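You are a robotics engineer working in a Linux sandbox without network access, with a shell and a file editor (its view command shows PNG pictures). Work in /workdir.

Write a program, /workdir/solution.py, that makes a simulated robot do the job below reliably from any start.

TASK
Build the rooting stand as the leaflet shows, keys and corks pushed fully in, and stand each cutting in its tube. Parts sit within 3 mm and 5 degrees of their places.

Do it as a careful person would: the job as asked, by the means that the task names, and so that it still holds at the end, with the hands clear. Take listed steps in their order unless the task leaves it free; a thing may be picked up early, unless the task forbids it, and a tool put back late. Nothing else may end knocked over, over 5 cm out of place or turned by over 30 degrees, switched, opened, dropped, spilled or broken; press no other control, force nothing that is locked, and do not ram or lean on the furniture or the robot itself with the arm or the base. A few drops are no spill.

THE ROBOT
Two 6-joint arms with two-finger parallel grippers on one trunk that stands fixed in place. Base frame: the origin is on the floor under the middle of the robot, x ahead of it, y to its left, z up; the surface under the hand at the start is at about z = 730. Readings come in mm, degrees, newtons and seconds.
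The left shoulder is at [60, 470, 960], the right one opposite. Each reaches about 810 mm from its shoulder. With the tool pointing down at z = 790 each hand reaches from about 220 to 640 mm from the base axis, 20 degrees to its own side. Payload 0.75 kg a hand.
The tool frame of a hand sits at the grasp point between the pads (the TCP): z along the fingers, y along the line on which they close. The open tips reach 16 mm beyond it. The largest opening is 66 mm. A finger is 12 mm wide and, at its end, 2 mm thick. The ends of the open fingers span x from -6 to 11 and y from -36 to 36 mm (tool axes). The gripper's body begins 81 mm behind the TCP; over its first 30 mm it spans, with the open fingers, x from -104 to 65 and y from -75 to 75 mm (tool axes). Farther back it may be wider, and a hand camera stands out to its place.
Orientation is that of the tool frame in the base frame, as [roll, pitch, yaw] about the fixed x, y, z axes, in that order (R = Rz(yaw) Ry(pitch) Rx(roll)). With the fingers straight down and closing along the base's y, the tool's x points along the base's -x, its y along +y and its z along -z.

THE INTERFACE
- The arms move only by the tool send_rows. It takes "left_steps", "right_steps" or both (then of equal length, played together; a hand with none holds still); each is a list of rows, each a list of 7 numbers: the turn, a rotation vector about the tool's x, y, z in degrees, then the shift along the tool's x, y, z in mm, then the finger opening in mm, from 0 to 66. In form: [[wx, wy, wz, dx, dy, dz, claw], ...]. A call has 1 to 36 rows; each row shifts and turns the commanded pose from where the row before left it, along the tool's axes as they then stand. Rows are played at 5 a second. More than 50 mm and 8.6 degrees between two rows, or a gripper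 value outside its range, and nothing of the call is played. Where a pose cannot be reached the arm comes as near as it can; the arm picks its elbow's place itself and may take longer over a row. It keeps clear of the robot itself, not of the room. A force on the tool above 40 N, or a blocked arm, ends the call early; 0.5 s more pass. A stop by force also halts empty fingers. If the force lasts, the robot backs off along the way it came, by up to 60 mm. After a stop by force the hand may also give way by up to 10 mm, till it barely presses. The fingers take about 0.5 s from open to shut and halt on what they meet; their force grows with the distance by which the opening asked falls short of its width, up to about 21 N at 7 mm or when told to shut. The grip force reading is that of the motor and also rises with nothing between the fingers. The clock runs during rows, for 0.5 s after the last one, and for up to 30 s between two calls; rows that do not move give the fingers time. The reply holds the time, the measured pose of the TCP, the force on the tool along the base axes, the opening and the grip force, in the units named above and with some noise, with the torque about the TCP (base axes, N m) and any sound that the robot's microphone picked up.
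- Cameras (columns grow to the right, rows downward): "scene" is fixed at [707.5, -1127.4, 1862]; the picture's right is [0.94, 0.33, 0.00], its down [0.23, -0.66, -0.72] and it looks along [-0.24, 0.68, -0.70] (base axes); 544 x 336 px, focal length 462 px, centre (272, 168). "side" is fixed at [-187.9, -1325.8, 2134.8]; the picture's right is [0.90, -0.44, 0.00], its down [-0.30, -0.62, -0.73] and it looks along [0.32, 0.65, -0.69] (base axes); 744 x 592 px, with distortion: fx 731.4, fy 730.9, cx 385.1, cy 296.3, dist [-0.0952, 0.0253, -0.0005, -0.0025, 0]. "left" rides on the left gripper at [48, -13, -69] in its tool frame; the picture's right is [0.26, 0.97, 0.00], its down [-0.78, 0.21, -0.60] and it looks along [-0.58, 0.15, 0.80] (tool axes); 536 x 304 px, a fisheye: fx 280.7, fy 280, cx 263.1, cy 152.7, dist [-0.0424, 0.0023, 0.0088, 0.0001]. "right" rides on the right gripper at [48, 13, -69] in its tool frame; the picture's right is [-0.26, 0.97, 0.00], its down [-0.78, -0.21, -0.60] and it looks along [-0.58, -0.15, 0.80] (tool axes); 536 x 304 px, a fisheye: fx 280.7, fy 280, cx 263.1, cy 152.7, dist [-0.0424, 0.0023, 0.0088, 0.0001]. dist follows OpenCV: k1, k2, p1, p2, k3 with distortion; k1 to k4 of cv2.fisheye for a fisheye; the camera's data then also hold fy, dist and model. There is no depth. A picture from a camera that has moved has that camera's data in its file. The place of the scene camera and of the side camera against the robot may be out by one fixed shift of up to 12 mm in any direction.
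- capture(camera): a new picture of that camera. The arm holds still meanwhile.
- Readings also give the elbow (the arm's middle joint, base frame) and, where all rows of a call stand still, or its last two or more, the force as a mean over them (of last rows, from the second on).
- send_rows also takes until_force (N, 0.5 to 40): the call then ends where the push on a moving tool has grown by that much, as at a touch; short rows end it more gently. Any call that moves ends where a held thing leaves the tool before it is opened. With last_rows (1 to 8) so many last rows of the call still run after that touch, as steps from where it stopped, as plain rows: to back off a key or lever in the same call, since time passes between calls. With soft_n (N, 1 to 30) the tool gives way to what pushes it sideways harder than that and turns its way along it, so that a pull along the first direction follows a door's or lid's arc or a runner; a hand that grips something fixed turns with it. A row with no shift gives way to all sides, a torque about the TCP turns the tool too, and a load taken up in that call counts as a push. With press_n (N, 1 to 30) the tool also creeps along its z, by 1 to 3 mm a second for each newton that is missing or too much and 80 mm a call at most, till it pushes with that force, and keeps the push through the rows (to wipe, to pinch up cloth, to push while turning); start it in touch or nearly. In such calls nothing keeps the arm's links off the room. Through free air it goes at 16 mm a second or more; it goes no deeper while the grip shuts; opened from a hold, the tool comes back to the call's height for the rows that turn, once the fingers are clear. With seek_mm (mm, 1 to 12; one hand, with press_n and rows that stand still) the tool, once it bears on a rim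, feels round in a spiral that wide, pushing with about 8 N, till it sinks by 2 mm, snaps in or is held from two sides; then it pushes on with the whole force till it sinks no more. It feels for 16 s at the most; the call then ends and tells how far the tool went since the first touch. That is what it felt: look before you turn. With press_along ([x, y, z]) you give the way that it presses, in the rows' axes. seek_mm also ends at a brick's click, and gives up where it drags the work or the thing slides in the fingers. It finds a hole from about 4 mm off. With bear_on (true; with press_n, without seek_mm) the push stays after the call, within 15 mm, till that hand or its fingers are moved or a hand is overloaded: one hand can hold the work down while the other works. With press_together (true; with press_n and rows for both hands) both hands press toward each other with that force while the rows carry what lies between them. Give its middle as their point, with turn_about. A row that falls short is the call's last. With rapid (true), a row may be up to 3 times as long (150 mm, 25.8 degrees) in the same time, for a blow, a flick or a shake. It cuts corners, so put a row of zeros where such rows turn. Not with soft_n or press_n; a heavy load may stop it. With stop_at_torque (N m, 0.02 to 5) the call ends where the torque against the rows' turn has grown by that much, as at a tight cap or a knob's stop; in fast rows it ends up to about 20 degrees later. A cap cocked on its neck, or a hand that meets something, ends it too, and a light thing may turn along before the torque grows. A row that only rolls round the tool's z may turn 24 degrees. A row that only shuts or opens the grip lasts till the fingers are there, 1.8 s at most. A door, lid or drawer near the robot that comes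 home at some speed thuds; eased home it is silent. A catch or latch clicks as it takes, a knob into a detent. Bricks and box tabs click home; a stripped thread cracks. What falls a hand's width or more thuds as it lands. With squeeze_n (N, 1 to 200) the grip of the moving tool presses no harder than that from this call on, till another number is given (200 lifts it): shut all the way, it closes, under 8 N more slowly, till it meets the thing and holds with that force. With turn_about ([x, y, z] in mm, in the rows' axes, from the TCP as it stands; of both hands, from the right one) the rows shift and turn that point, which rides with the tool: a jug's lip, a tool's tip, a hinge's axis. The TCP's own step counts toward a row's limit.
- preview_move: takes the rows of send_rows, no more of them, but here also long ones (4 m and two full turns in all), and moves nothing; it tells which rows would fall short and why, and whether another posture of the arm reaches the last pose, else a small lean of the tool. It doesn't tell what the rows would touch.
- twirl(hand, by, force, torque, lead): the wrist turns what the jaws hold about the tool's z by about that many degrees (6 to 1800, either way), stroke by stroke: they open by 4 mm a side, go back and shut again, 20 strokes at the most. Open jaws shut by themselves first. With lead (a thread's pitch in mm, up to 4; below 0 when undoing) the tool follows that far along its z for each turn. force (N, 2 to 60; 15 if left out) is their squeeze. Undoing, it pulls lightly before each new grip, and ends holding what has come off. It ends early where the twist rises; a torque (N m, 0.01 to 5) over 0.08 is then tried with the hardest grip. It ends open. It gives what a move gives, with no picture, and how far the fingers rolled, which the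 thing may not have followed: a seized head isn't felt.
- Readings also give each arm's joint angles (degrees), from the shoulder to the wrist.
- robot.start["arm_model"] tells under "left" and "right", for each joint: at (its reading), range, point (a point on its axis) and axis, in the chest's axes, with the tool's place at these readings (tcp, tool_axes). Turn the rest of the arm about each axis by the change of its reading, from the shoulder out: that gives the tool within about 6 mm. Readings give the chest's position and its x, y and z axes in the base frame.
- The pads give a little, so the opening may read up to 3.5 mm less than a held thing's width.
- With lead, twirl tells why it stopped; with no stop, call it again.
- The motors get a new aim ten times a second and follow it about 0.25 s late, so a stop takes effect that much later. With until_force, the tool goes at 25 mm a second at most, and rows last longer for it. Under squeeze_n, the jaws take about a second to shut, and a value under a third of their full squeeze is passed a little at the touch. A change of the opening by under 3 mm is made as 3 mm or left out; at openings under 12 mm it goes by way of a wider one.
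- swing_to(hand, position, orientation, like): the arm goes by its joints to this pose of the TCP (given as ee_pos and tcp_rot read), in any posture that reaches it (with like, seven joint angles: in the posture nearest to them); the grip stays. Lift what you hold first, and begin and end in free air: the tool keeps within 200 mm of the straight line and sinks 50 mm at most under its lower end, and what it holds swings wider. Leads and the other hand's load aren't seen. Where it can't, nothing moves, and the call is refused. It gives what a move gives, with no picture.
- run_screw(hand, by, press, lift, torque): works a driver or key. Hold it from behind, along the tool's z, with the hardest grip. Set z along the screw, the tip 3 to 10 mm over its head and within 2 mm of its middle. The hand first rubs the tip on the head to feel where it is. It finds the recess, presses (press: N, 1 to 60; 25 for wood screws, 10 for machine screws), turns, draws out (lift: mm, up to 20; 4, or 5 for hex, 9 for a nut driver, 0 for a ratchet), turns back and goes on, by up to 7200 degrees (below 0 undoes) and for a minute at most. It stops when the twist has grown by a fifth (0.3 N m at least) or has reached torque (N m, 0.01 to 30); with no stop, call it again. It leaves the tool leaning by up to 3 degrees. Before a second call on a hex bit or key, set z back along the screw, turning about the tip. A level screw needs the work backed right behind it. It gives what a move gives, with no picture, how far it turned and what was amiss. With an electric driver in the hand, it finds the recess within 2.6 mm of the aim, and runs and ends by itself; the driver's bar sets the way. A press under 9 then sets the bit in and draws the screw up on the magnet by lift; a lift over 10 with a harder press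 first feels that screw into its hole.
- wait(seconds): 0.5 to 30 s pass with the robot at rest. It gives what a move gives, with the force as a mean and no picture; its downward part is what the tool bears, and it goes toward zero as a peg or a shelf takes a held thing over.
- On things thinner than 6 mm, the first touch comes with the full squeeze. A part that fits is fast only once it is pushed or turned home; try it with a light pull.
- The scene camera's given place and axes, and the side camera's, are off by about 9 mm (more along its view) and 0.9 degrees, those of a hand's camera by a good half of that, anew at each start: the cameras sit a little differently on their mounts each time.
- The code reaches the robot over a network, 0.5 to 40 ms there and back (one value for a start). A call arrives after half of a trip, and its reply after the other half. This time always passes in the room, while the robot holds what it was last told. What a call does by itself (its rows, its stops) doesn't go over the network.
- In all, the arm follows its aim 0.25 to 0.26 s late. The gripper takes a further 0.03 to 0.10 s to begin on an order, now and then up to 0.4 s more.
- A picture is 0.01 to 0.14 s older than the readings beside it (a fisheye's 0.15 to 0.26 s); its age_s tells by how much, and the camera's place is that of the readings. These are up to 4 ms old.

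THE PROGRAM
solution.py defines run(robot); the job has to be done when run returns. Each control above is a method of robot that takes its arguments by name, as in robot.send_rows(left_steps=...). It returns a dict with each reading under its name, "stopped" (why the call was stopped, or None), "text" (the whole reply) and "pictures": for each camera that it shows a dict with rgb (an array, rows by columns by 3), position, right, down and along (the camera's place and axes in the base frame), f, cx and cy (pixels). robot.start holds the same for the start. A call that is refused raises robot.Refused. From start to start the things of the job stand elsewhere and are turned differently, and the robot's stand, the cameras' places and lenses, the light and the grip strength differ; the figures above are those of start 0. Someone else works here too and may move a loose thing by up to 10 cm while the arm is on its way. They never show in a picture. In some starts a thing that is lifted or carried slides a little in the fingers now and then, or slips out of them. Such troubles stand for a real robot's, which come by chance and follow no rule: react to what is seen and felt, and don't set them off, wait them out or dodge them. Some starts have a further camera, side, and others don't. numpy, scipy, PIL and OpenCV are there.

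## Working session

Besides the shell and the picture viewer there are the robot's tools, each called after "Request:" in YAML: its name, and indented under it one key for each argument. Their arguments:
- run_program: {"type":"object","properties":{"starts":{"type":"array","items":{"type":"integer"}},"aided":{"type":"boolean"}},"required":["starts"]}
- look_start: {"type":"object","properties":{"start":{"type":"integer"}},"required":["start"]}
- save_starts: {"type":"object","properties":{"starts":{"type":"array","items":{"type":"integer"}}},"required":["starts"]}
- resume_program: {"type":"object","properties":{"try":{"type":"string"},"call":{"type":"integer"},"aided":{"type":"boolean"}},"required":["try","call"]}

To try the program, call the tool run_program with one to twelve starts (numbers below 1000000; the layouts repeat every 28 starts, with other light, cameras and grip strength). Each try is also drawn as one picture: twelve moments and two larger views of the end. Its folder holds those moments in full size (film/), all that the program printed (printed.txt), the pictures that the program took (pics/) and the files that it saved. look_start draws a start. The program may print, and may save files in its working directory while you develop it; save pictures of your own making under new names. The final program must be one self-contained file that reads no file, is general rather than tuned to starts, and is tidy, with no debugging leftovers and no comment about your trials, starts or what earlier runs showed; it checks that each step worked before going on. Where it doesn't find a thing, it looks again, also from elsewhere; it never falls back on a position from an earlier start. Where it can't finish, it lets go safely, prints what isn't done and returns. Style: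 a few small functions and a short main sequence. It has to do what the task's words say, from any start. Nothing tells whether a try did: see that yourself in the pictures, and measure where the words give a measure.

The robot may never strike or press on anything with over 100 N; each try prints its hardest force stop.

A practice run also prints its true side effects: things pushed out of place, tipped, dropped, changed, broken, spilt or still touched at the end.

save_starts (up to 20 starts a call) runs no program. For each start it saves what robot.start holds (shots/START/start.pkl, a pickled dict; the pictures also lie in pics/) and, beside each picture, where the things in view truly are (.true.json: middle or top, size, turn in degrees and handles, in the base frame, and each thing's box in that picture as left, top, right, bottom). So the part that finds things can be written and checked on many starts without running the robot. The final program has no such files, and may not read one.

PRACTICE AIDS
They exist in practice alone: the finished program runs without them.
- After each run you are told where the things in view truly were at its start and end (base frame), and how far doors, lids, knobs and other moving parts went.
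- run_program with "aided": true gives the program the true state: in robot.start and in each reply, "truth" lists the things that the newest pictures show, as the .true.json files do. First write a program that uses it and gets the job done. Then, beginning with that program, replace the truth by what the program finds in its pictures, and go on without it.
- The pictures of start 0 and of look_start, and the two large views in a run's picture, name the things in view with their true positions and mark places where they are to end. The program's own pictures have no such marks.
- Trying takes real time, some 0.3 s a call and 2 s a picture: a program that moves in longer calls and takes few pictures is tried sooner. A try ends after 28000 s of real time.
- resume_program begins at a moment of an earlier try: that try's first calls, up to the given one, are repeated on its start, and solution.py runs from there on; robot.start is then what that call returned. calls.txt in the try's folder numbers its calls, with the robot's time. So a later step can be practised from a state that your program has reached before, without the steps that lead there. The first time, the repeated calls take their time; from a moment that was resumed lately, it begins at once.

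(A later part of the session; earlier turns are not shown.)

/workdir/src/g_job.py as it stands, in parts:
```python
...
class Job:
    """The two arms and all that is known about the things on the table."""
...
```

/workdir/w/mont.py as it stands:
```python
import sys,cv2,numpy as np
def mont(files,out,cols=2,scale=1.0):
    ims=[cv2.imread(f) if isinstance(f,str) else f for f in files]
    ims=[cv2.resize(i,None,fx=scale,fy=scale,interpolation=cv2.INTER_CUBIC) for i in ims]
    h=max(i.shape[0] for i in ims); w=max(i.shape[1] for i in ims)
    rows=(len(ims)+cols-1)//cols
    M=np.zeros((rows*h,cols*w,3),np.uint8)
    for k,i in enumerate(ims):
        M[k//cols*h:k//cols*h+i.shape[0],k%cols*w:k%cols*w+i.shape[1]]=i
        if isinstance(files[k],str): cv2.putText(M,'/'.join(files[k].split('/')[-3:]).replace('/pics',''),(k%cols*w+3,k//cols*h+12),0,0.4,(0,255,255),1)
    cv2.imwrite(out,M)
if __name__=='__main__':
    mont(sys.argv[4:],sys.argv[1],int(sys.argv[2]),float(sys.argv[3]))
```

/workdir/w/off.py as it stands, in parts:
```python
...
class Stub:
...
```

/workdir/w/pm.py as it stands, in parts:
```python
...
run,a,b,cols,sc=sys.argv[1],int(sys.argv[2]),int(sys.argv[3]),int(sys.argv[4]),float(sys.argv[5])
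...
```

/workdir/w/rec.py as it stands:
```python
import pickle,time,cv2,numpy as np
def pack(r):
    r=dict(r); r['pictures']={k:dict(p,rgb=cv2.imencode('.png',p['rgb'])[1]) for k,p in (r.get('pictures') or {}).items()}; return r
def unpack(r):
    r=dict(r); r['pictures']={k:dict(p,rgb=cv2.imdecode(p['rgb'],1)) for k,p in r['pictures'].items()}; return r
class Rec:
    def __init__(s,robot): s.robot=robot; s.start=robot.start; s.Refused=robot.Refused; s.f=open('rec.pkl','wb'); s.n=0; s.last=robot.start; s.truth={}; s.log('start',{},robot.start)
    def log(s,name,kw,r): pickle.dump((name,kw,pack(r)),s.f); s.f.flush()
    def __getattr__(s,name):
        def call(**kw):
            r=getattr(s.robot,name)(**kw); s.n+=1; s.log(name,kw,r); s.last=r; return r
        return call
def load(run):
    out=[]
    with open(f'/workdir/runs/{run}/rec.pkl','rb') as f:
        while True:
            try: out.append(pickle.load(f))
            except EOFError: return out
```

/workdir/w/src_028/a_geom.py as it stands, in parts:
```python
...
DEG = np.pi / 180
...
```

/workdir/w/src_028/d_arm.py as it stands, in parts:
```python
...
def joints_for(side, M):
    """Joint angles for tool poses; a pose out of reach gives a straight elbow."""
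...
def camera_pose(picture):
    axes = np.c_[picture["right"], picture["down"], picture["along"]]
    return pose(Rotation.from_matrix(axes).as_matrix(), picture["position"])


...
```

```bash
cd /workdir; cat src/d_arm.py; ls runs/031_start221 runs/031_start222; wc -l runs/031_start221/calls.txt runs/031_start222/calls.txt; cat w/pm.py; cat w/pn.py; cat w/cl.py
```

```text
# ---------------------------------------------------------------- arms

SHOULDERS = {"left": (60.3, 469.7, 959.8), "right": (60.3, -469.7, 959.8)}
LINKS = ((0, 0, 0), (0, 0, 0), (59.5, 0, 300), (0, 0, 299.7), (0, 0, 0), (0, 0, 199.6))
AXES = (2, 1, 1, 2, 1, 2)
JOINT_LOW = np.radians([-120, -60, 17, -130, 12, -170])
JOINT_HIGH = np.radians([120, 70, 165, 130, 124, 170])
JOINT_PLAY = np.radians([.16, .9, .48, .15, .22, .17])

HAND_BULK = Kind("hand", "", Solid([np.r_[box(-1, 10, -16, 16, 13, 13), box(-27, 29, -42, 42, -78, -60)],
                                    box(-104, 70, -75, 75, -135, -78), box(-50, 50, -50, 50, -250, -135)], step=50))
FOREARM = Kind("forearm", "", Solid([box(-45, 45, -45, 45, -40, 330)], step=50))


def tool_pose(side, joints, count=6):
    """The tool's pose, or that of the link after so many joints."""
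    M = shift(*SHOULDERS[side])
    for i, (link, axis) in enumerate(zip(LINKS[:count], AXES)):
        M = M @ shift(*link) @ spin(axis, joints[..., i])
    return M


def joints_for(side, M):
    """Joint angles for tool poses; a pose out of reach gives a straight elbow."""
    x, y, z = np.moveaxis(M[..., :3, 3] - LINKS[5][2] * M[..., :3, 2] - SHOULDERS[side], -1, 0)
    upper, fore, crook = norm(LINKS[2]), LINKS[3][2], np.arctan2(LINKS[2][0], LINKS[2][2])
    bend = np.arccos(np.clip((x * x + y * y + z * z - upper ** 2 - fore ** 2) / (2 * upper * fore), -1, 1))
    waist = np.arctan2(y, x)
    lean = np.arctan2(np.hypot(x, y), z) - np.arctan2(fore * np.sin(bend), upper + fore * np.cos(bend))
    W = spin(1, -lean - bend) @ spin(2, -waist) @ M
    return np.stack([waist, lean - crook, bend + crook, np.arctan2(W[..., 1, 2], W[..., 0, 2]),
                     np.arccos(np.clip(W[..., 2, 2], -1, 1)), np.arctan2(W[..., 2, 1], -W[..., 2, 0])], -1)


def sag(joints):
    """How far the arm's weight draws each joint from its aim."""
    upper, fore, hand = np.sin([joints[..., 1] + .2, joints[..., 1:3].sum(-1), joints[..., [1, 2, 4]].sum(-1)])
    return np.stack([0 * hand, .85 * upper + .55 * fore + .15 * hand, .25 * fore + .07 * hand, 0 * hand, .4 * hand, 0 * hand], -1) * DEG


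def camera_pose(picture):
    axes = np.c_[picture["right"], picture["down"], picture["along"]]
    return pose(Rotation.from_matrix(axes).as_matrix(), picture["position"])


class Arm:
    """One arm. Its poses are true ones: the joints' readings plus offsets that the pictures give."""

    def __init__(self, robot, side, sounds):
        self.robot, self.side, self.sounds, self.partner = robot, side, sounds, self
        self.offsets = [Slack(0, np.eye(3)[axis] * d) for axis, d in zip(AXES, (.5, .5, .5, 2, 2, 3))]
        self.mount = [inv(self.read_pose(robot.start)) @ camera_pose(robot.start["pictures"][side]), Slack(5, .4)]
        self.take(robot.start)
        self.aim, self.aim_known, self.opening = self.reading - sag(self.reading), True, 66

    def read_pose(self, reply):
        rotation = Rotation.from_euler("xyz", reply[f"{self.side}_tcp_rot"], degrees=True)
        return pose(rotation.as_matrix(), reply[f"{self.side}_ee_pos"])

    def take(self, reply):
        self.reading = joints_for(self.side, self.read_pose(reply))
        self.force, self.posture = np.array(reply[f"{self.side}_contact_force"]), list(reply[f"{self.side}_joint angles"])
        self.width, self.partner.width = (reply[f"{arm.side}_gripper_width"] for arm in (self, self.partner))
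        self.sounds += (reply.get("heard") or "").replace(",", " ").split()

    @property
    def joints(self):
        return self.reading + [s.x.sum() for s in self.offsets]

    @property
    def pose(self):
        return tool_pose(self.side, self.joints)

    @property
    def chain(self):
        links = [(shift(*link) @ spin(axis, q), s) for link, axis, q, s in zip(LINKS, AXES, self.reading, self.offsets)]
        return [shift(*SHOULDERS[self.side]), *itertools.chain(*links)]

    @property
    def body(self):
        return [Part(HAND_BULK, self.pose), Part(FOREARM, tool_pose(self.side, self.joints, 3))]

    def look(self):
        picture = self.robot.capture(camera=self.side)["pictures"][self.side]
        self.reading = joints_for(self.side, camera_pose(picture) @ inv(self.mount[0]))
        return View(picture, self)

    def send(self, aims, **options):
        """Plays a row for each of these aims of the joints; tells whether all were played."""
        aims = sweep(self.side, [self.aim, *aims], 46, 8)
        for start in range(0, len(aims), 36):
            poses = tool_pose(self.side, np.array([self.aim, *aims[start:start + 36]]))
            rows = [np.r_[rotvec(D) / DEG, D[:3, 3], self.opening].tolist() for D in inv(poses[:-1]) @ poses[1:]]
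            reply = self.robot.send_rows(**{f"{self.side}_steps": rows}, **options)
            self.take(reply)
            self.aim = aims[start:start + 36][-1]
            if reply["stopped"] or "out of reach" in reply["text"] or "press_n" in options:
                self.aim, self.aim_known = self.reading - sag(self.reading), False
                return False
        return True

    def follow(self, path, touching=False, **options):
        """Goes through joint angles, leading each joint by the play of its friction."""
        path = np.array([self.joints, *path])
        earlier = path[np.maximum(np.arange(1, len(path)) - 2, 0)]
        lead = JOINT_PLAY * np.clip((path[1:] - earlier) / (.12 * DEG), -1, 1)
        aims = path[1:] + self.reading - self.joints - sag(path[1:]) + lead
        done = self.send([*aims, aims[-1]], **options)
        if done and not touching and norm(self.force) < 22:
            self.correct_aim(lead[-1])
        return done

    def correct_aim(self, lead):
        """The robot doesn't tell its aim, so it is reckoned from where the joints come to rest in free air."""
        off, moved = self.reading - sag(self.reading) + lead - self.aim, abs(lead) / JOINT_PLAY
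        usual = .4 * DEG + JOINT_PLAY * (1.5 - .5 * moved)
        self.aim = self.aim + np.clip(.4 * moved * off, off - usual, off + usual)

    def renew_aim(self):
        """Gives the robot the aim outright, if a press or a stop has left it unknown."""
        if not self.aim_known:
            M = tool_pose(self.side, self.aim)
            angles = Rotation.from_matrix(M[:3, :3]).as_euler("xyz", degrees=True)
            with suppress(self.robot.Refused):
                self.take(self.robot.swing_to(hand=self.side, position=M[:3, 3].tolist(), orientation=angles.tolist(), like=self.posture))
                self.aim_known = True

    def line(self, target, step=10, **options):
        """Goes straight to a pose of the tool."""
        D = inv(self.pose) @ target
        count = int(max(norm(D[:3, 3]) / step, norm(rotvec(D)) / (4 * DEG))) + 1
        return self.follow(joints_for(self.side, glide(self.pose, target, count)), **options)

    def miss(self, target):
        """How far the fingertips and what lies around them are from a pose."""
        return norm(apply(self.pose - target, box(-40, 40, 0, 0, 0, 50)), axis=1).max()

    def settle(self, target, tolerance, tries=5):
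        """Goes to a pose, again and again till it is this near or clearly held up; gives what is missing."""
        for i in range(tries):
            if not self.line(target) or not tolerance < self.miss(target) < (7 if i else 15):
                break
        return self.miss(target)

    def grip(self, opening, force=200):
        if opening != self.opening:
            self.opening = float(opening)
            self.send([self.aim] * 4, squeeze_n=force)


def sweep(side, corners, mm=34, degrees=6.8):
    """Joint angles in small steps along straight lines in joint space."""
    path = []
    for a, b in zip(corners, corners[1:]):
        M = tool_pose(side, np.linspace(a, b, 11))
        D = inv(M[:-1]) @ M[1:]
        pace = max(norm(D[:, :3, 3], axis=1).max() / mm, Rotation.from_matrix(D[:, :3, :3]).magnitude().max() / DEG / degrees)
        path += list(np.linspace(a, b, int(max(10 * pace, abs(b - a).max() / DEG / degrees)) + 2)[1:])
runs/031_start221:
calls.txt
film
film.png
pics
printed.txt
solution.py

runs/031_start222:
calls.txt
film
film.png
pics
printed.txt
solution.py
 1100 runs/031_start221/calls.txt
  801 runs/031_start222/calls.txt
 1901 total
import sys,glob,cv2,numpy as np
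# pm.py run from to cols scale [side]: montage of the program's raw pictures
run,a,b,cols,sc=sys.argv[1],int(sys.argv[2]),int(sys.argv[3]),int(sys.argv[4]),float(sys.argv[5])
fs=[f for f in sorted(glob.glob(f'/workdir/runs/{run}/pics/*.png'),key=lambda f:int(f.split('/')[-1].split('_')[0])) if a<=int(f.split('/')[-1].split('_')[0])<=b and (len(sys.argv)<7 or sys.argv[6] in f)]
ims=[cv2.putText(cv2.resize((255*(cv2.imread(f)/255)**.7).astype(np.uint8),None,fx=sc,fy=sc,interpolation=cv2.INTER_AREA),f.split('/')[-1][:-4],(4,14),0,.45,(0,255,255)) for f in fs]
ims+=[0*ims[0]]*(-len(ims)%cols)
cv2.imwrite('/workdir/w/a.png',np.vstack([np.hstack(ims[i:i+cols]) for i in range(0,len(ims),cols)])); print(len(fs))
import sys,glob,cv2,numpy as np
# pn.py cols scale run:n ...
cols,sc=int(sys.argv[1]),float(sys.argv[2]); ims=[]
for a in sys.argv[3:]:
    run,ns=a.split(':')
    for n in ns.split(','):
        f=glob.glob(f'/workdir/runs/{run}/pics/{int(n):03d}_*t.png')[0]
        ims.append(cv2.putText(cv2.resize((255*(cv2.imread(f)/255)**.7).astype(np.uint8),None,fx=sc,fy=sc,interpolation=cv2.INTER_CUBIC),run[-3:]+' '+n,(4,14),0,.5,(0,255,255)))
ims+=[0*ims[0]]*(-len(ims)%cols)
cv2.imwrite('/workdir/w/a.png',np.vstack([np.hstack(ims[i:i+cols]) for i in range(0,len(ims),cols)]))
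# replay of clean runs from their pictures
exec(open('/workdir/w/off.py').read()); import json
def grid(ims,cols):
    ims=ims+[0*ims[0]]*(-len(ims)%cols); cv2.imwrite('/workdir/w/a.png',np.vstack([np.hstack(ims[i:i+cols]) for i in range(0,len(ims),cols)]))
def clean(run):
    s=run.split('start')[1]; rb=Stub(pickle.load(open(f'/workdir/shots/{s}/start.pkl','rb'))); job=Job(rb)
    files={int(f.split('/')[-1].split('_')[0]):f for f in glob.glob(f'/workdir/runs/{run}/pics/*t.png')}
    def view(n,w=65.9):
        f=files[n]; side=f[:-4].split('_')[-1]; p=json.load(open(f[:-3]+'json')); p['rgb']=cv2.imread(f)[...,::-1]
        a=job.arms[side=='right']; a.width=w; rb.next={'pictures':{side:p}}; return a.look()
    c=f'/workdir/w/cl_{s}.pkl'; ns=sorted(files)[1:25]
    if not os.path.exists(c):
        for a in job.arms: a.reading=PARK*MIRROR[a.side]
        views=[]
        for n in ns:
            views.append(view(n)); a=views[-1].arm; a.reading=PARK*MIRROR[a.side]
        parts=calibrate(job.arms,views)
        pickle.dump(([[x.x for x in(*a.offsets,a.mount[1])] for a in job.arms],[a.table_tone for a in job.arms],[(p.kind.name,p.pose) for p in parts]),open(c,'wb'))
    cal,tones,parts=pickle.load(open(c,'rb'))
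    for a,xs,t in zip(job.arms,cal,tones):
        a.table_tone=t
        for x,y in zip((*a.offsets,a.mount[1]),xs): x.x=y
    K={k.name:k for k in(*KN.values(),LEFT_MAT,RIGHT_MAT)}
    return job,view,[Part(K[n],M) for n,M in parts]
def rel(b,p):
    M=inv(b.pose)@p.pose; return f"{M[:3,3].round(1)} z{(M[:2,2]/DEG).round(1)} h{np.arctan2(M[1,0],M[0,0])/DEG:.1f}"
```

View /workdir/runs/031_start222/film.png

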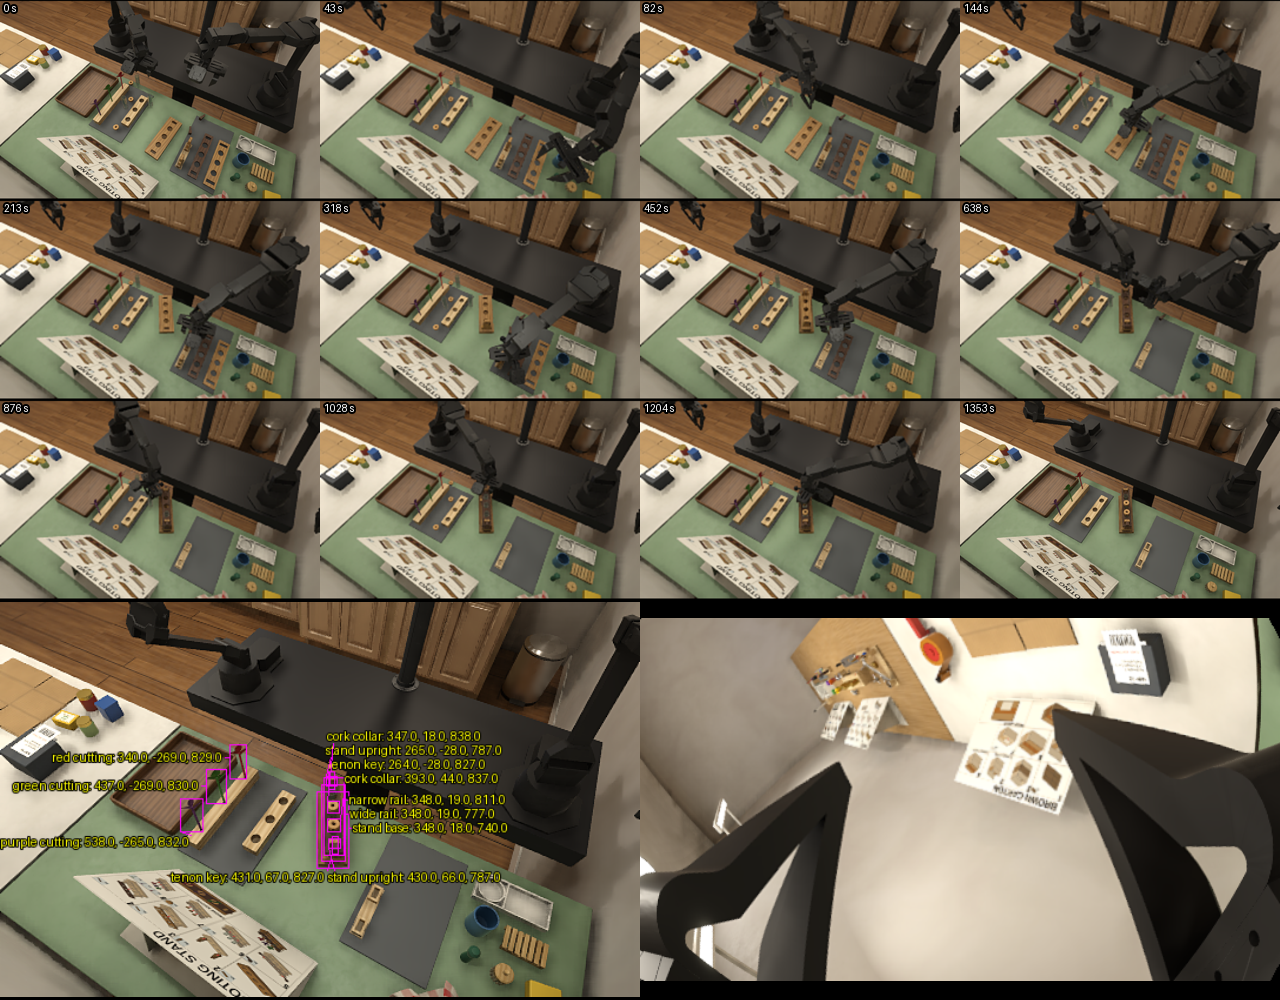

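```bash
cd /workdir; tail -130 runs/031_start222/calls.txt | cut -c1-200; ls runs/031_start222/pics | tail -30
```

```text
672 1186.2 s send_rows
673 1193.1 s send_rows
674 1197.1 s send_rows
675 1197.1 s capture
676 1198.7 s send_rows
677 1199.6 s send_rows
678 1200.6 s send_rows
679 1201.5 s send_rows
680 1204.0 s send_rows
681 1205.6 s send_rows
682 1206.4 s swing_to
683 1209.1 s send_rows
684 1213.5 s send_rows
685 1213.6 s capture
686 1213.6 s capture
687 1220.5 s send_rows
688 1224.4 s send_rows
689 1224.5 s capture
690 1229.2 s send_rows
691 1229.2 s capture
692 1235.9 s send_rows
693 1235.9 s capture
694 1239.2 s send_rows
695 1247.9 s send_rows
696 1248.6 s send_rows
697 1248.7 s capture
698 1249.9 s send_rows
699 1250.0 s capture
700 1251.2 s send_rows
701 1252.8 s send_rows
702 1254.5 s send_rows
703 1263.5 s send_rows
704 1265.9 s send_rows
705 1267.6 s send_rows
706 1268.4 s swing_to
707 1275.5 s send_rows
708 1277.5 s send_rows
709 1279.0 s send_rows
710 1281.0 s send_rows
711 1281.8 s swing_to
712 1283.0 s send_rows
713 1283.7 s swing_to
714 1284.5 s send_rows
715 1285.2 s swing_to
716 1286.0 s send_rows
717 1286.0 s capture
718 1287.6 s swing_to
719 1288.3 s send_rows
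720 1289.0 s swing_to
721 1289.8 s send_rows
722 1290.6 s swing_to
723 1291.3 s send_rows
724 1291.3 s capture
725 1292.4 s swing_to
726 1293.1 s send_rows
727 1293.9 s swing_to
728 1294.7 s send_rows
729 1295.4 s swing_to
730 1296.4 s send_rows
731 1296.4 s capture
732 1297.4 s swing_to
733 1298.2 s send_rows
734 1298.9 s swing_to
735 1299.7 s send_rows
736 1300.4 s swing_to
737 1301.2 s send_rows
738 1301.2 s capture
739 1302.3 s swing_to
740 1303.1 s send_rows
741 1303.8 s swing_to
742 1304.6 s send_rows
743 1305.3 s swing_to
744 1306.1 s send_rows
745 1306.1 s capture
746 1306.9 s swing_to
747 1307.7 s send_rows
748 1308.4 s swing_to
749 1309.1 s send_rows
750 1311.1 s send_rows
751 1311.8 s swing_to
752 1312.6 s send_rows
753 1313.3 s swing_to
754 1314.1 s send_rows
755 1314.8 s swing_to
756 1315.7 s send_rows
757 1316.4 s swing_to
758 1317.2 s send_rows
759 1317.2 s capture
760 1318.0 s swing_to
761 1318.8 s send_rows
762 1319.5 s swing_to
763 1320.3 s send_rows
764 1322.4 s send_rows
765 1323.2 s swing_to
766 1323.9 s send_rows
767 1324.7 s swing_to
768 1325.4 s send_rows
769 1326.2 s swing_to
770 1326.9 s send_rows
771 1327.7 s swing_to
772 1328.5 s send_rows
773 1328.5 s capture
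774 1329.3 s swing_to
775 1330.0 s send_rows
776 1330.8 s swing_to
777 1331.5 s send_rows
778 1333.6 s send_rows
779 1334.4 s swing_to
780 1335.1 s send_rows
781 1335.9 s swing_to
782 1336.7 s send_rows
783 1337.4 s swing_to
784 1338.2 s send_rows
785 1339.0 s swing_to
786 1339.7 s send_rows
787 1339.8 s capture
788 1340.5 s swing_to
789 1341.3 s send_rows
790 1342.0 s swing_to
791 1342.8 s send_rows
792 1344.9 s send_rows
793 1345.7 s swing_to
794 1346.4 s send_rows
795 1347.2 s swing_to
796 1347.9 s send_rows
797 1348.7 s swing_to
798 1349.4 s send_rows
799 1351.4 s send_rows
800 1352.2 s swing_to
801 1353.2 s send_rows
737_right.json
737_right.png
738_left.json
738_left.png
741_right.json
741_right.png
743_right.json
743_right.png
745_right.json
745_right.png
749_right.json
749_right.png
751_right.json
751_right.png
770_right.json
770_right.png
777_right.json
777_right.png
784_right.json
784_right.png
791_right.json
791_right.png
798_right.json
798_right.png
812_right.json
812_right.png
826_right.json
826_right.png
841_right.json
841_right.png
```

```bash
cd /workdir; ls runs/031_start222/pics/*.png | tail -24; ls runs/031_start222/film; python3 w/pm.py 031_start222 715 845 4 .6; python3 - <<'E'
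exec(open('/workdir/w/off.py').read()); import json
st=pickle.load(open('/workdir/shots/0/start.pkl','rb')) if os.path.exists('/workdir/shots/0/start.pkl') else None
rb=Stub(st); job=Job(rb)
for f in sorted(glob.glob('/workdir/runs/031_start222/pics/*t.json'),key=lambda f:int(f.split('/')[-1].split('_')[0]))[-20:]:
    p=json.load(open(f)); side=f[:-5].split('_')[-1]; a=job.arms[side=='right']
    M=camera_pose(p)@inv(a.mount[0]); print(f.split('/')[-1],M[:3,3].round(),M[:3,2].round(2),(joints_for(side,M)/DEG).round())
E
```

```text
runs/031_start222/pics/698_right.png
runs/031_start222/pics/705_left.png
runs/031_start222/pics/707_left.png
runs/031_start222/pics/708_right.png
runs/031_start222/pics/715_left.png
runs/031_start222/pics/716_right.png
runs/031_start222/pics/721_left.png
runs/031_start222/pics/722_right.png
runs/031_start222/pics/726_left.png
runs/031_start222/pics/737_right.png
runs/031_start222/pics/738_left.png
runs/031_start222/pics/741_right.png
runs/031_start222/pics/743_right.png
runs/031_start222/pics/745_right.png
runs/031_start222/pics/749_right.png
runs/031_start222/pics/751_right.png
runs/031_start222/pics/770_right.png
runs/031_start222/pics/777_right.png
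runs/031_start222/pics/784_right.png
runs/031_start222/pics/791_right.png
runs/031_start222/pics/798_right.png
runs/031_start222/pics/812_right.png
runs/031_start222/pics/826_right.png
runs/031_start222/pics/841_right.png
00_0s.png
01_43s.png
02_82s.png
03_144s.png
04_213s.png
05_318s.png
06_452s.png
07_638s.png
08_876s.png
09_1028s.png
10_1204s.png
11_1353s.png
20
715_left.json [455.  99. 907.] [-0.67 -0.7  -0.25] [-24.  61.  47. -70. 104. -96.]
716_right.json [333.  29. 851.] [ 0.55  0.04 -0.84] [ 72.  42.  72. -37.  58. -91.]
721_left.json [454.  98. 893.] [-0.67 -0.7  -0.24] [-24.  63.  47. -70. 103. -95.]
722_right.json [313.  29. 881.] [ 0.56  0.04 -0.83] [ 74.  38.  73. -37.  61. -91.]
726_left.json [349.  25. 892.] [-0.01 -0.03 -1.  ] [ -57.   39.   64.   -1.   77. -146.]
737_right.json [407. -75. 907.] [-0.61  0.6  -0.52] [ 30.  48.  63.  56.  91. -26.]
738_left.json [353.  16. 903.] [ 0.01 -0.05 -1.  ] [ -57.   39.   62.   -1.   76. -147.]
741_right.json [ 280. -213.  793.] [-0.24 -0.65 -0.72] [ 55.  43.  89. -10.  91.  20.]
743_right.json [ 270. -322.  836.] [-0.18  0.45 -0.88] [ 13.   4. 141.  40.  48. -41.]
745_right.json [ 253. -249.  850.] [ 0.21 -0.16 -0.97] [ 59.   4. 130. -20.  49. -94.]
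749_right.json [ 267. -264.  785.] [ 0.01  0.01 -1.  ] [ 45.  13. 134.  -1.  32.  80.]
751_right.json [ 265. -265.  771.] [ 0.02  0.01 -1.  ] [ 45.  16. 135.  -1.  28.  80.]
770_right.json [ 289. -656. 1136.] [-0.04 -0.81 -0.59] [ -6. -23. 114. -54.  87.   9.]
777_right.json [ 285. -656. 1135.] [-0.08 -0.8  -0.6 ] [ -6. -22. 113. -53.  89.   8.]
784_right.json [ 277. -657. 1136.] [-0.13 -0.79 -0.61] [ -7. -22. 112. -53.  91.  16.]
791_right.json [ 273. -656. 1136.] [-0.17 -0.77 -0.61] [ -7. -21. 112. -52.  93.  22.]
798_right.json [ 284. -646. 1132.] [-0.15 -0.78 -0.61] [ -5. -20. 112. -52.  94.  21.]
812_right.json [ 293. -648. 1185.] [-0.16 -0.78 -0.6 ] [ -5. -17.  99. -54. 100.  11.]
826_right.json [ 302. -650. 1240.] [-0.16 -0.79 -0.59] [ -5. -13.  85. -56. 106.   2.]
841_right.json [ 315. -653. 1285.] [-0.12 -0.8  -0.59] [ -5.  -9.  72. -58. 108.  -9.]
```

View /workdir/w/a.png

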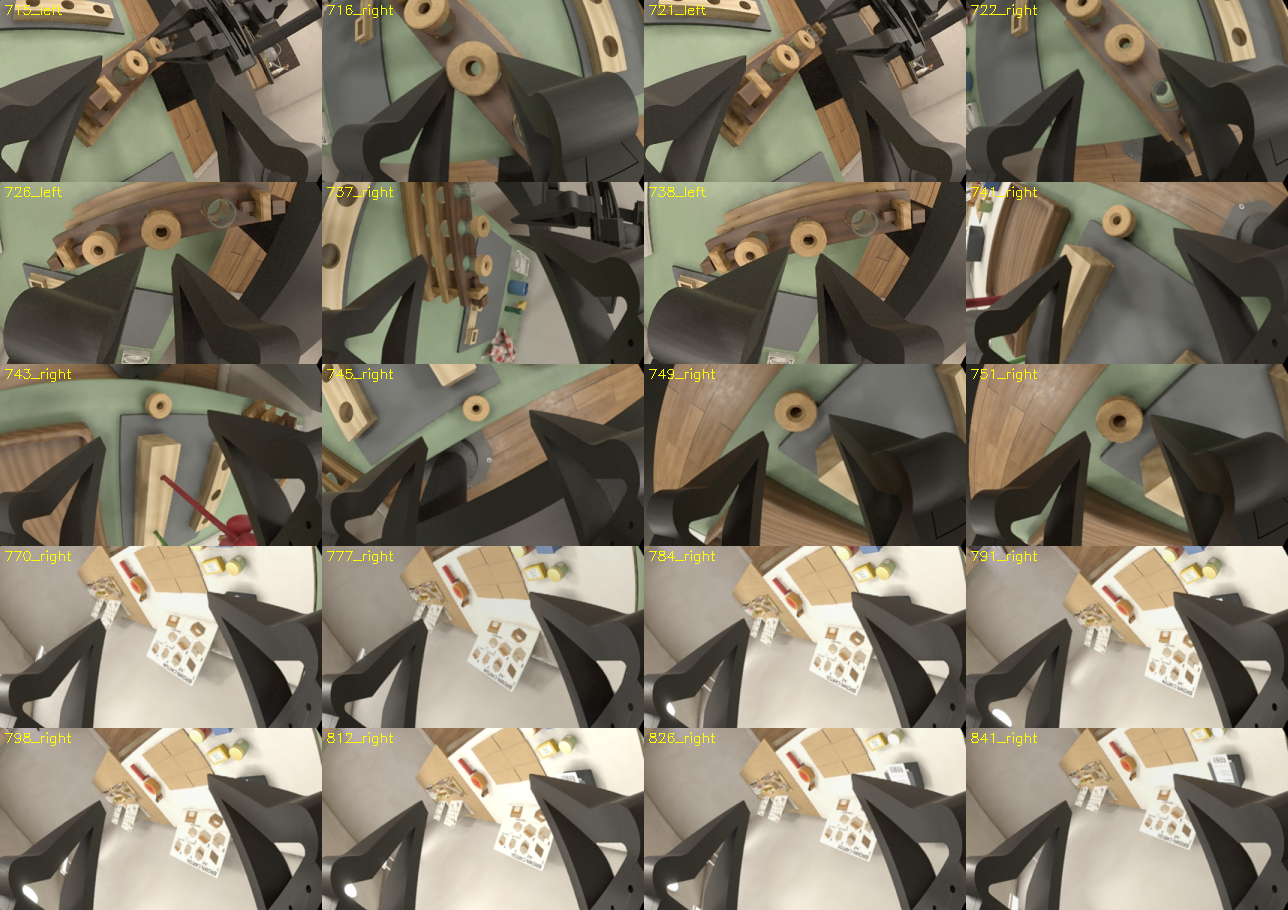

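View /workdir/runs/031_start221/film.png

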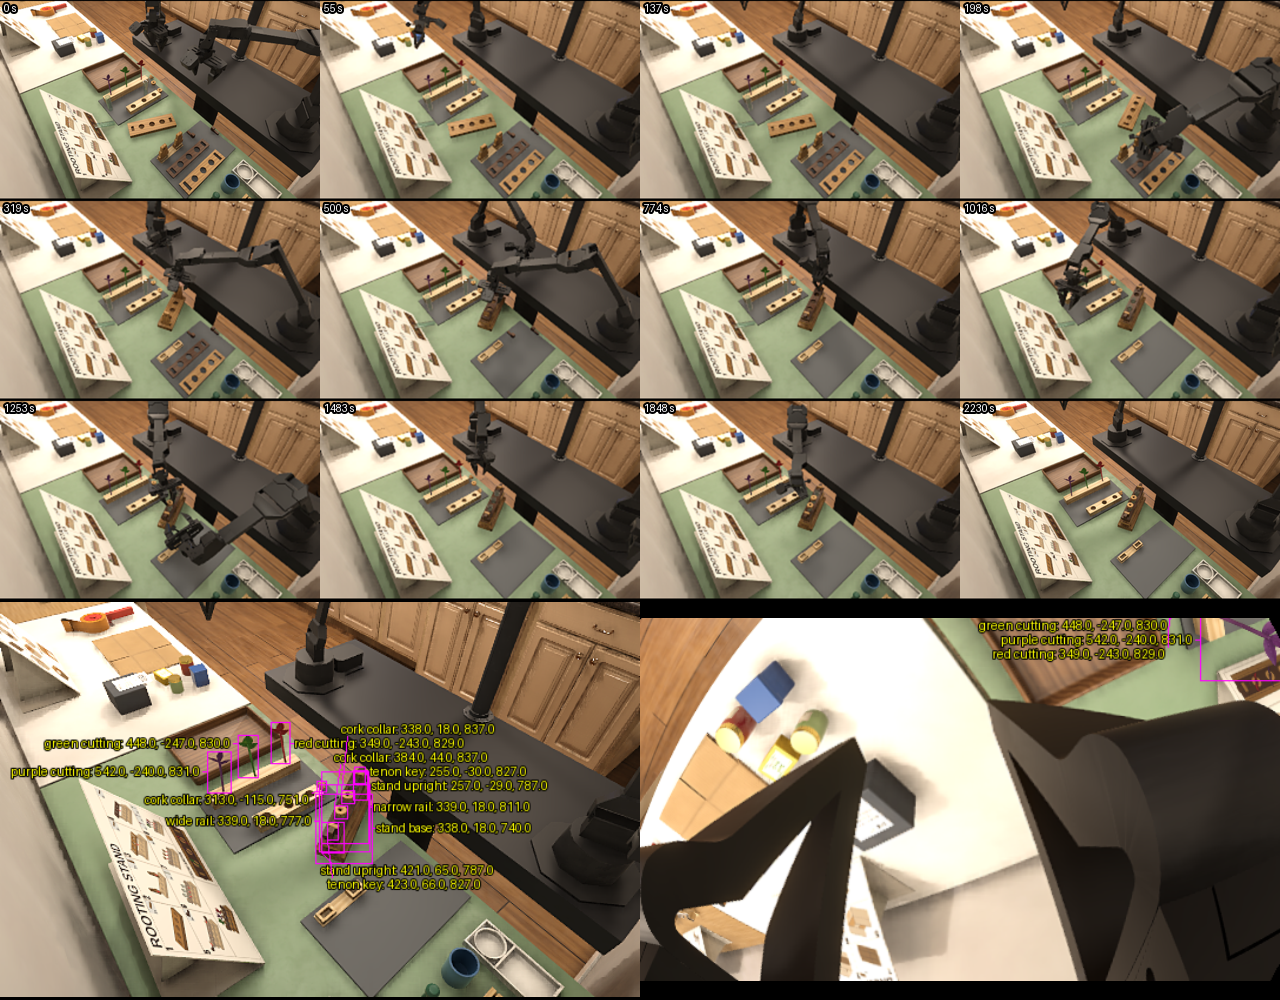

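```bash
cd /workdir; cat > w/tp.py <<'E'
exec(open('/workdir/w/off.py').read()); import json,sys
run=sys.argv[1]
rb=Stub(pickle.load(open('/workdir/shots/0/start.pkl','rb'))); job=Job(rb)
caps=[l.split() for l in open(f'/workdir/runs/{run}/calls.txt') if 'capture' in l]
fs=sorted(glob.glob(f'/workdir/runs/{run}/pics/*t.json'),key=lambda f:int(f.split('/')[-1].split('_')[0]))
fs=[f for f in fs if not f.split('/')[-1].startswith('000')]
print(len(caps),len(fs))
for f,c in list(zip(fs,caps))[-int(sys.argv[2]):]:
    p=json.load(open(f)); side=f[:-5].split('_')[-1]; a=job.arms[side=='right']
    M=camera_pose(p)@inv(a.mount[0]); print(c[:2],f.split('/')[-1][:-5],M[:3,3].round(),M[:3,2].round(2),(joints_for(side,M)/DEG).round())
E
python3 w/tp.py 031_start221 100
```

```text
311 311
['770', '1381.3'] 826_right [ 315. -132.  756.] [-0.15 -0.38 -0.91] [55. 48. 79. -5. 77. 31.]
['780', '1395.3'] 837_left [ 183. -113.  892.] [ 0.47 -0.17 -0.86] [ -87.   46.   57.   30.   68. -102.]
['781', '1395.4'] 838_right [ 316. -131.  756.] [-0.15 -0.38 -0.91] [55. 48. 79. -5. 77. 31.]
['790', '1408.8'] 847_left [185. -89. 890.] [ 0.47 -0.18 -0.86] [-87.  40.  67.  31.  63. -75.]
['792', '1410.5'] 849_left [211. -42. 889.] [ 0.36 -0.34 -0.87] [-80.  26.  92.  27.  41. -51.]
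['793', '1410.5'] 850_right [ 317. -131.  756.] [-0.15 -0.38 -0.91] [55. 48. 78. -5. 77. 31.]
['801', '1431.6'] 858_right [435. -97. 892.] [-0.34  0.29 -0.9 ] [  36.   44.   59.   26.   85. -108.]
['803', '1434.0'] 860_right [ 349. -130.  895.] [-0.01  0.46 -0.89] [  40.   14.  109.   32.   43. -107.]
['805', '1435.6'] 862_right [ 406. -115.  890.] [-0.2   0.4  -0.89] [  35.   30.   85.   29.   64. -126.]
['807', '1444.4'] 864_right [ 328. -142.  861.] [-0.21  0.04 -0.98] [  46.   26.   93.   11.   68. -122.]
['809', '1448.2'] 866_right [ 277. -106.  861.] [ 0.52 -0.18 -0.84] [  74.   24.  103.  -38.   62. -158.]
['811', '1454.4'] 868_right [ 294. -142.  863.] [ 0.21  0.16 -0.97] [ 57.  11. 117.  -8.  37. -18.]
['814', '1484.6'] 872_right [ 291. -132.  791.] [ 0.36  0.08 -0.93] [ 64.  23. 118. -36.  29. -20.]
['816', '1486.0'] 874_right [ 299. -127.  776.] [ 0.37  0.06 -0.93] [ 64.  27. 116. -39.  30. -16.]
['822', '1496.1'] 880_right [ 406. -114.  888.] [-0.2   0.4  -0.89] [  36.   30.   85.   29.   64. -125.]
['824', '1497.7'] 882_right [ 349. -130.  893.] [-0.01  0.46 -0.89] [  40.   14.  109.   32.   43. -107.]
['826', '1499.3'] 884_right [ 406. -114.  890.] [-0.2  0.4 -0.9] [  36.   30.   85.   29.   64. -125.]
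['828', '1509.1'] 886_right [ 313. -168.  816.] [-0.13 -0.5  -0.86] [  55.   40.   83.  -10.   86. -104.]
['830', '1514.2'] 888_right [ 281. -170.  815.] [ 0.26 -0.48 -0.84] [ 67.  32. 100. -27.  72.  22.]
['832', '1518.2'] 890_right [ 310. -170.  815.] [-0.14 -0.51 -0.85] [ 55.  40.  84. -10.  87. 106.]
['835', '1525.5'] 893_right [ 314. -187.  788.] [-0.33 -0.4  -0.86] [49. 42. 85. -1. 83.  2.]
['837', '1526.8'] 895_right [ 309. -192.  773.] [-0.32 -0.4  -0.86] [49. 43. 88. -1. 80.  1.]
['844', '1541.8'] 902_left [456. 146. 907.] [-0.71 -0.65 -0.27] [-20.  59.  50. -65. 109.  -2.]
['846', '1544.8'] 904_left [356. 158. 923.] [-0.02 -0.87 -0.5 ] [-25.  13. 124. -83.  53.  39.]
['847', '1544.9'] 905_right [375.  39. 864.] [ 0.01  0.46 -0.89] [ 53.  41.  71.  21.  48. 126.]
['856', '1554.5'] 914_left [355. 159. 924.] [-0.02 -0.87 -0.5 ] [-25.  12. 124. -83.  53.  39.]
['857', '1554.6'] 915_right [376.  38. 839.] [ 0.02  0.49 -0.87] [ 53.  42.  74.  25.  42. 121.]
['862', '1561.8'] 921_left [413. 168. 890.] [-0.4  -0.88 -0.25] [-16.  40.  95. -74.  85.  16.]
['863', '1561.9'] 922_right [376.  21. 866.] [ 0.03  0.49 -0.87] [ 52.  37.  77.  24.  44. 120.]
['868', '1578.5'] 927_left [382.  47. 890.] [ 0.01  0.02 -1.  ] [-53.  40.  62.   1.  79. 159.]
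['878', '1594.4'] 937_right [345. -66. 899.] [-0.07  0.84 -0.53] [ 38.  22. 113.  86.  45. -36.]
['879', '1594.5'] 938_left [390.  44. 899.] [ 0.04 -0.02 -1.  ] [-53.  39.  62.   1.  77. 159.]
['882', '1607.2'] 941_right [ 269. -300.  801.] [-0.24  0.42 -0.87] [ 18.  13. 138.  43.  44. -47.]
['884', '1613.0'] 943_right [ 273. -225.  811.] [ 0.06 -0.53 -0.85] [ 60.  29. 107. -19.  72.  65.]
['886', '1619.7'] 945_right [ 279. -311.  796.] [-0.34  0.62 -0.71] [  7.  23. 134.  52.  57.  54.]
['889', '1647.6'] 949_right [ 265. -275.  784.] [-0.05  0.22 -0.97] [ 35.  12. 140.  28.  26.  12.]
['891', '1649.0'] 951_right [ 264. -270.  768.] [-0.07  0.22 -0.97] [ 36.  16. 139.  32.  25.   8.]
['902', '1675.5'] 962_left [264. -85. 877.] [ 0.66 -0.26 -0.7 ] [-82.  40.  76.  52.  51. -28.]
['904', '1681.2'] 964_left [422. -16. 872.] [-0.29 -0.63 -0.72] [-41.  50.  58. -47.  66.  61.]
['905', '1681.2'] 965_right [ 404. -179.  776.] [ 0.01 -0.18 -0.98] [  44.   39.   89.   -9.   60. -106.]
['913', '1689.6'] 973_left [422. -16. 871.] [-0.29 -0.63 -0.72] [-41.  50.  58. -47.  66.  61.]
['914', '1689.6'] 974_right [ 405. -178.  762.] [ 0.02 -0.19 -0.98] [  44.   41.   88.  -10.   58. -106.]
['922', '1705.0'] 982_right [ 391. -138.  822.] [ 0.25 -0.49 -0.84] [  57.   44.   75.  -29.   80. -141.]
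['924', '1708.0'] 984_right [ 419. -166.  827.] [-0.14 -0.24 -0.96] [ 42.  43.  71.  -5.  82. -96.]
['926', '1711.6'] 986_right [ 376. -149.  823.] [ 0.41 -0.37 -0.83] [ 59.  35.  93. -37.  65.  -2.]
['929', '1721.3'] 989_right [ 406. -171.  795.] [-0.01 -0.09 -1.  ] [  42.   36.   89.   -4.   59. -119.]
['932', '1723.6'] 992_right [ 404. -171.  780.] [-0.03 -0.09 -1.  ] [  42.   38.   89.   -3.   57. -120.]
['942', '1745.9'] 1003_left [350. 143. 895.] [-0.03 -0.97 -0.26] [ -24.   24.  126. -103.   66.  -59.]
['944', '1749.2'] 1005_left [440.  96. 899.] [-0.7  -0.67 -0.26] [-25.  61.  49. -68. 104. -94.]
['945', '1749.3'] 1006_right [325.  11. 853.] [-0.27  0.81 -0.53] [45. 38. 95. 80. 51. 56.]
['955', '1759.9'] 1016_left [440.  96. 899.] [-0.7  -0.66 -0.26] [-25.  61.  49. -68. 104. -94.]
['956', '1759.9'] 1017_right [327.  10. 835.] [-0.27  0.81 -0.52] [45. 40. 94. 83. 51. 52.]
['960', '1765.5'] 1021_left [444.  95. 892.] [-0.7  -0.66 -0.26] [-25.  63.  46. -68. 104. -94.]
['961', '1765.6'] 1022_right [337. -21. 851.] [-0.28  0.81 -0.52] [41. 37. 98. 80. 54. 52.]
['966', '1784.3'] 1027_left [338.  23. 887.] [-0.    0.03 -1.  ] [-58.  40.  62.   1.  79. 154.]
['976', '1799.8'] 1037_right [394. -79. 900.] [-0.64  0.54 -0.54] [ 32.  48.  63.  53.  93. -28.]
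['977', '1799.8'] 1038_left [345.  18. 899.] [ 0.03 -0.02 -1.  ] [-58.  39.  63.   1.  77. 153.]
['980', '1811.5'] 1041_right [ 342. -137.  812.] [-0.48 -0.07 -0.87] [ 43.  44.  75.  16.  86. -57.]
['982', '1814.8'] 1043_right [ 289. -128.  825.] [ 0.3  -0.01 -0.95] [ 64.  21. 112. -24.  43.  15.]
['984', '1818.8'] 1045_right [ 334. -105.  814.] [-0.3  -0.41 -0.86] [ 53.  54.  57.  -0. 100.  64.]
['987', '1852.6'] 1049_right [ 332. -147.  779.] [-0.62  0.29 -0.73] [ 34.  46.  87.  37.  77. -52.]
['989', '1853.9'] 1051_right [ 322. -143.  764.] [-0.63  0.29 -0.72] [ 35.  47.  88.  38.  74. -53.]
['995', '1864.0'] 1057_right [429. -93. 892.] [-0.34  0.29 -0.9 ] [  36.   43.   60.   26.   85. -108.]
['997', '1866.4'] 1059_right [ 346. -130.  895.] [-0.01  0.46 -0.89] [  41.   14.  110.   32.   43. -107.]
['999', '1868.0'] 1061_right [ 405. -114.  890.] [-0.2   0.4  -0.89] [  36.   29.   85.   29.   64. -126.]
['1001', '1877.6'] 1063_right [ 327. -136.  816.] [-0.22  0.04 -0.98] [ 46.  31.  95.  12.  62. -94.]
['1003', '1881.0'] 1065_right [ 313. -106.  824.] [ 0.06 -0.3  -0.95] [  60.   37.   83.  -12.   74. -151.]
['1005', '1886.8'] 1067_right [ 290. -125.  826.] [ 0.3  -0.01 -0.95] [ 64.  21. 111. -24.  43.  14.]
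['1009', '1927.8'] 1071_right [ 285. -142.  786.] [ 0.49  0.35 -0.8 ] [  64.   21.  135. -120.   19. -130.]
['1011', '1929.2'] 1073_right [ 296. -134.  774.] [ 0.49  0.35 -0.8 ] [  63.   25.  132. -122.   19. -127.]
['1019', '1944.9'] 1081_right [ 406. -118.  887.] [-0.2   0.39 -0.9 ] [  35.   30.   85.   29.   65. -125.]
['1021', '1946.5'] 1084_right [ 435. -100.  889.] [-0.35  0.28 -0.89] [  35.   44.   58.   26.   86. -108.]
['1023', '1948.3'] 1086_right [ 381. -127.  890.] [-0.2   0.41 -0.89] [ 36.  25.  93.  31.  61. -97.]
['1025', '1956.5'] 1088_right [ 326. -143.  814.] [-0.22  0.03 -0.97] [ 46.  31.  96.  12.  62. -94.]
['1027', '1961.4'] 1090_right [ 290. -127.  822.] [ 0.3  -0.02 -0.96] [ 64.  22. 111. -24.  43.  15.]
['1029', '1965.4'] 1092_right [ 335. -103.  817.] [-0.3  -0.41 -0.86] [ 53.  54.  56.  -0. 101.  64.]
['1032', '1998.6'] 1095_right [ 325. -141.  786.] [-0.4   0.51 -0.76] [ 33.  35. 105.  51.  56. -74.]
['1037', '2010.9'] 1100_right [ 407. -112.  893.] [-0.21  0.4  -0.89] [  36.   30.   84.   29.   65. -125.]
['1039', '2012.9'] 1102_right [453. -77. 893.] [-0.34  0.29 -0.9 ] [  36.   51.   44.   26.   91. -134.]
['1041', '2014.7'] 1104_right [434. -97. 891.] [-0.35  0.29 -0.89] [  35.   44.   58.   26.   86. -108.]
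['1043', '2024.2'] 1106_right [ 327. -140.  820.] [-0.22  0.04 -0.98] [ 46.  30.  95.  12.  62. -94.]
['1045', '2027.6'] 1108_right [ 312. -105.  823.] [ 0.06 -0.3  -0.95] [  60.   37.   83.  -12.   74. -150.]
['1047', '2033.5'] 1110_right [ 291. -126.  825.] [ 0.3  -0.02 -0.95] [ 64.  21. 111. -24.  43.  14.]
['1050', '2064.9'] 1114_right [ 338. -148.  772.] [-0.72  0.22 -0.66] [ 33.  53.  77.  35.  87. -44.]
['1052', '2066.2'] 1116_right [ 322. -142.  761.] [-0.74  0.2  -0.64] [ 35.  54.  78.  36.  86. -45.]
['1058', '2076.6'] 1122_right [432. -96. 889.] [-0.35  0.29 -0.89] [  36.   44.   59.   26.   85. -108.]
['1060', '2078.4'] 1124_right [ 379. -122.  891.] [-0.2   0.41 -0.89] [ 37.  25.  92.  30.  61. -96.]
['1062', '2080.2'] 1126_right [ 405. -113.  890.] [-0.2   0.41 -0.89] [  36.   30.   85.   30.   64. -126.]
['1064', '2089.1'] 1128_right [ 327. -138.  817.] [-0.22  0.04 -0.98] [ 46.  31.  95.  12.  62. -94.]
['1066', '2093.5'] 1130_right [ 291. -124.  827.] [ 0.3  -0.01 -0.95] [ 64.  21. 111. -23.  43.  14.]
['1068', '2098.0'] 1132_right [ 318. -108.  822.] [-0.05 -0.29 -0.96] [ 57.  39.  80.  -6.  77. 107.]
['1072', '2135.9'] 1136_right [ 286. -127.  785.] [ 0.52  0.37 -0.77] [  66.   23.  133. -120.   22. -125.]
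['1076', '2146.9'] 1141_right [ 406. -114.  894.] [-0.2   0.41 -0.89] [  35.   29.   84.   29.   65. -126.]
['1079', '2149.6'] 1144_right [452. -77. 890.] [-0.34  0.28 -0.9 ] [  36.   51.   45.   26.   91. -134.]
['1081', '2151.4'] 1146_right [434. -97. 890.] [-0.35  0.28 -0.89] [  35.   44.   59.   26.   85. -108.]
['1083', '2161.7'] 1148_right [ 343. -134.  809.] [-0.46  0.11 -0.88] [ 40.  40.  84.  23.  75. -43.]
['1085', '2165.7'] 1150_right [ 292. -119.  819.] [ 0.27  0.08 -0.96] [ 62.  21. 113. -19.  36.  48.]
['1087', '2169.0'] 1152_right [322. -96. 823.] [-0.04 -0.28 -0.96] [ 58.  40.  76.  -7.  78. 108.]
['1091', '2209.5'] 1157_right [ 289. -127.  787.] [ 0.51  0.35 -0.79] [  65.   23.  131. -114.   20. -130.]
['1093', '2210.8'] 1159_right [ 299. -120.  775.] [ 0.53  0.34 -0.78] [  65.   26.  129. -115.   21. -129.]
```

```bash
cd /workdir; python3 w/tp.py 031_start221 125 | head -27; python3 w/pm.py 031_start221 770 875 4 .6
```

```text
311 311
['656', '1212.7'] 710_left [443. 137. 925.] [-0.29 -0.64 -0.71] [-25.  32.  81. -47.  74. 166.]
['658', '1218.5'] 712_left [358. 157. 917.] [-0.02 -0.87 -0.5 ] [-25.  14. 123. -84.  53.  39.]
['659', '1218.5'] 713_right [381.  39. 847.] [ 0.06  0.23 -0.97] [ 56.  49.  55.   5.  63. 156.]
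['668', '1232.0'] 722_left [357. 158. 917.] [-0.02 -0.87 -0.5 ] [-25.  14. 124. -84.  53.  39.]
['669', '1232.1'] 723_right [380.  39. 846.] [ 0.03  0.26 -0.96] [ 56.  48.  57.   8.  62. 154.]
['679', '1245.9'] 733_left [360. 157. 914.] [-0.03 -0.87 -0.5 ] [-25.  15. 123. -84.  53.  39.]
['681', '1250.3'] 735_left [448. 154. 897.] [-0.4  -0.88 -0.26] [-17.  44.  84. -74.  87. -81.]
['682', '1250.4'] 736_right [381.  39. 846.] [ 0.02  0.26 -0.97] [ 55.  49.  55.   9.  63. 154.]
['693', '1265.8'] 748_left [449. 154. 896.] [-0.4  -0.88 -0.26] [-17.  45.  84. -74.  87. -81.]
['694', '1265.9'] 749_right [381.  41. 846.] [-0.    0.32 -0.95] [ 54.  48.  58.  13.  59. 151.]
['706', '1281.7'] 761_left [448. 154. 897.] [-0.39 -0.88 -0.26] [-17.  44.  84. -74.  86. -81.]
['708', '1286.0'] 763_left [365. 169. 898.] [-0.02 -0.97 -0.25] [-19.  25. 126. -98.  69.  30.]
['709', '1286.0'] 764_right [380.  40. 846.] [-0.03  0.31 -0.95] [ 54.  49.  56.  14.  62. 151.]
['715', '1307.8'] 770_left [197. -48. 914.] [ 0.36 -0.34 -0.87] [-82.  25.  89.  26.  46. -50.]
['717', '1311.6'] 772_left [ 186. -135.  933.] [ 0.47 -0.18 -0.86] [ -87.   51.   39.   28.   78. -126.]
['718', '1311.7'] 773_right [ 305. -138.  783.] [-0.19 -0.38 -0.9 ] [55. 44. 81. -4. 80. 28.]
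['731', '1329.2'] 787_left [ 186. -134.  929.] [ 0.47 -0.18 -0.86] [ -87.   51.   40.   28.   78. -126.]
['732', '1329.2'] 788_right [ 314. -133.  755.] [-0.16 -0.36 -0.92] [55. 47. 80. -5. 75. 30.]
['744', '1347.0'] 800_left [ 195. -128.  901.] [ 0.47 -0.17 -0.87] [ -86.   50.   46.   29.   73. -128.]
['746', '1351.0'] 802_left [207. -44. 887.] [ 0.36 -0.34 -0.87] [-81.  26.  92.  27.  40. -52.]
['747', '1351.0'] 803_right [ 313. -132.  756.] [-0.16 -0.37 -0.92] [55. 47. 80. -5. 76. 30.]
['756', '1364.1'] 812_left [207. -43. 885.] [ 0.36 -0.34 -0.87] [-81.  27.  92.  28.  41. -52.]
['757', '1364.1'] 813_right [ 314. -132.  756.] [-0.16 -0.38 -0.91] [55. 48. 79. -5. 77. 31.]
['767', '1377.8'] 823_left [209. -41. 884.] [ 0.36 -0.33 -0.87] [-80.  27.  92.  27.  41. -51.]
['769', '1381.2'] 825_left [ 183. -114.  895.] [ 0.47 -0.18 -0.86] [ -87.   45.   56.   30.   68. -102.]
['770', '1381.3'] 826_right [ 315. -132.  756.] [-0.15 -0.38 -0.91] [55. 48. 79. -5. 77. 31.]
26
```

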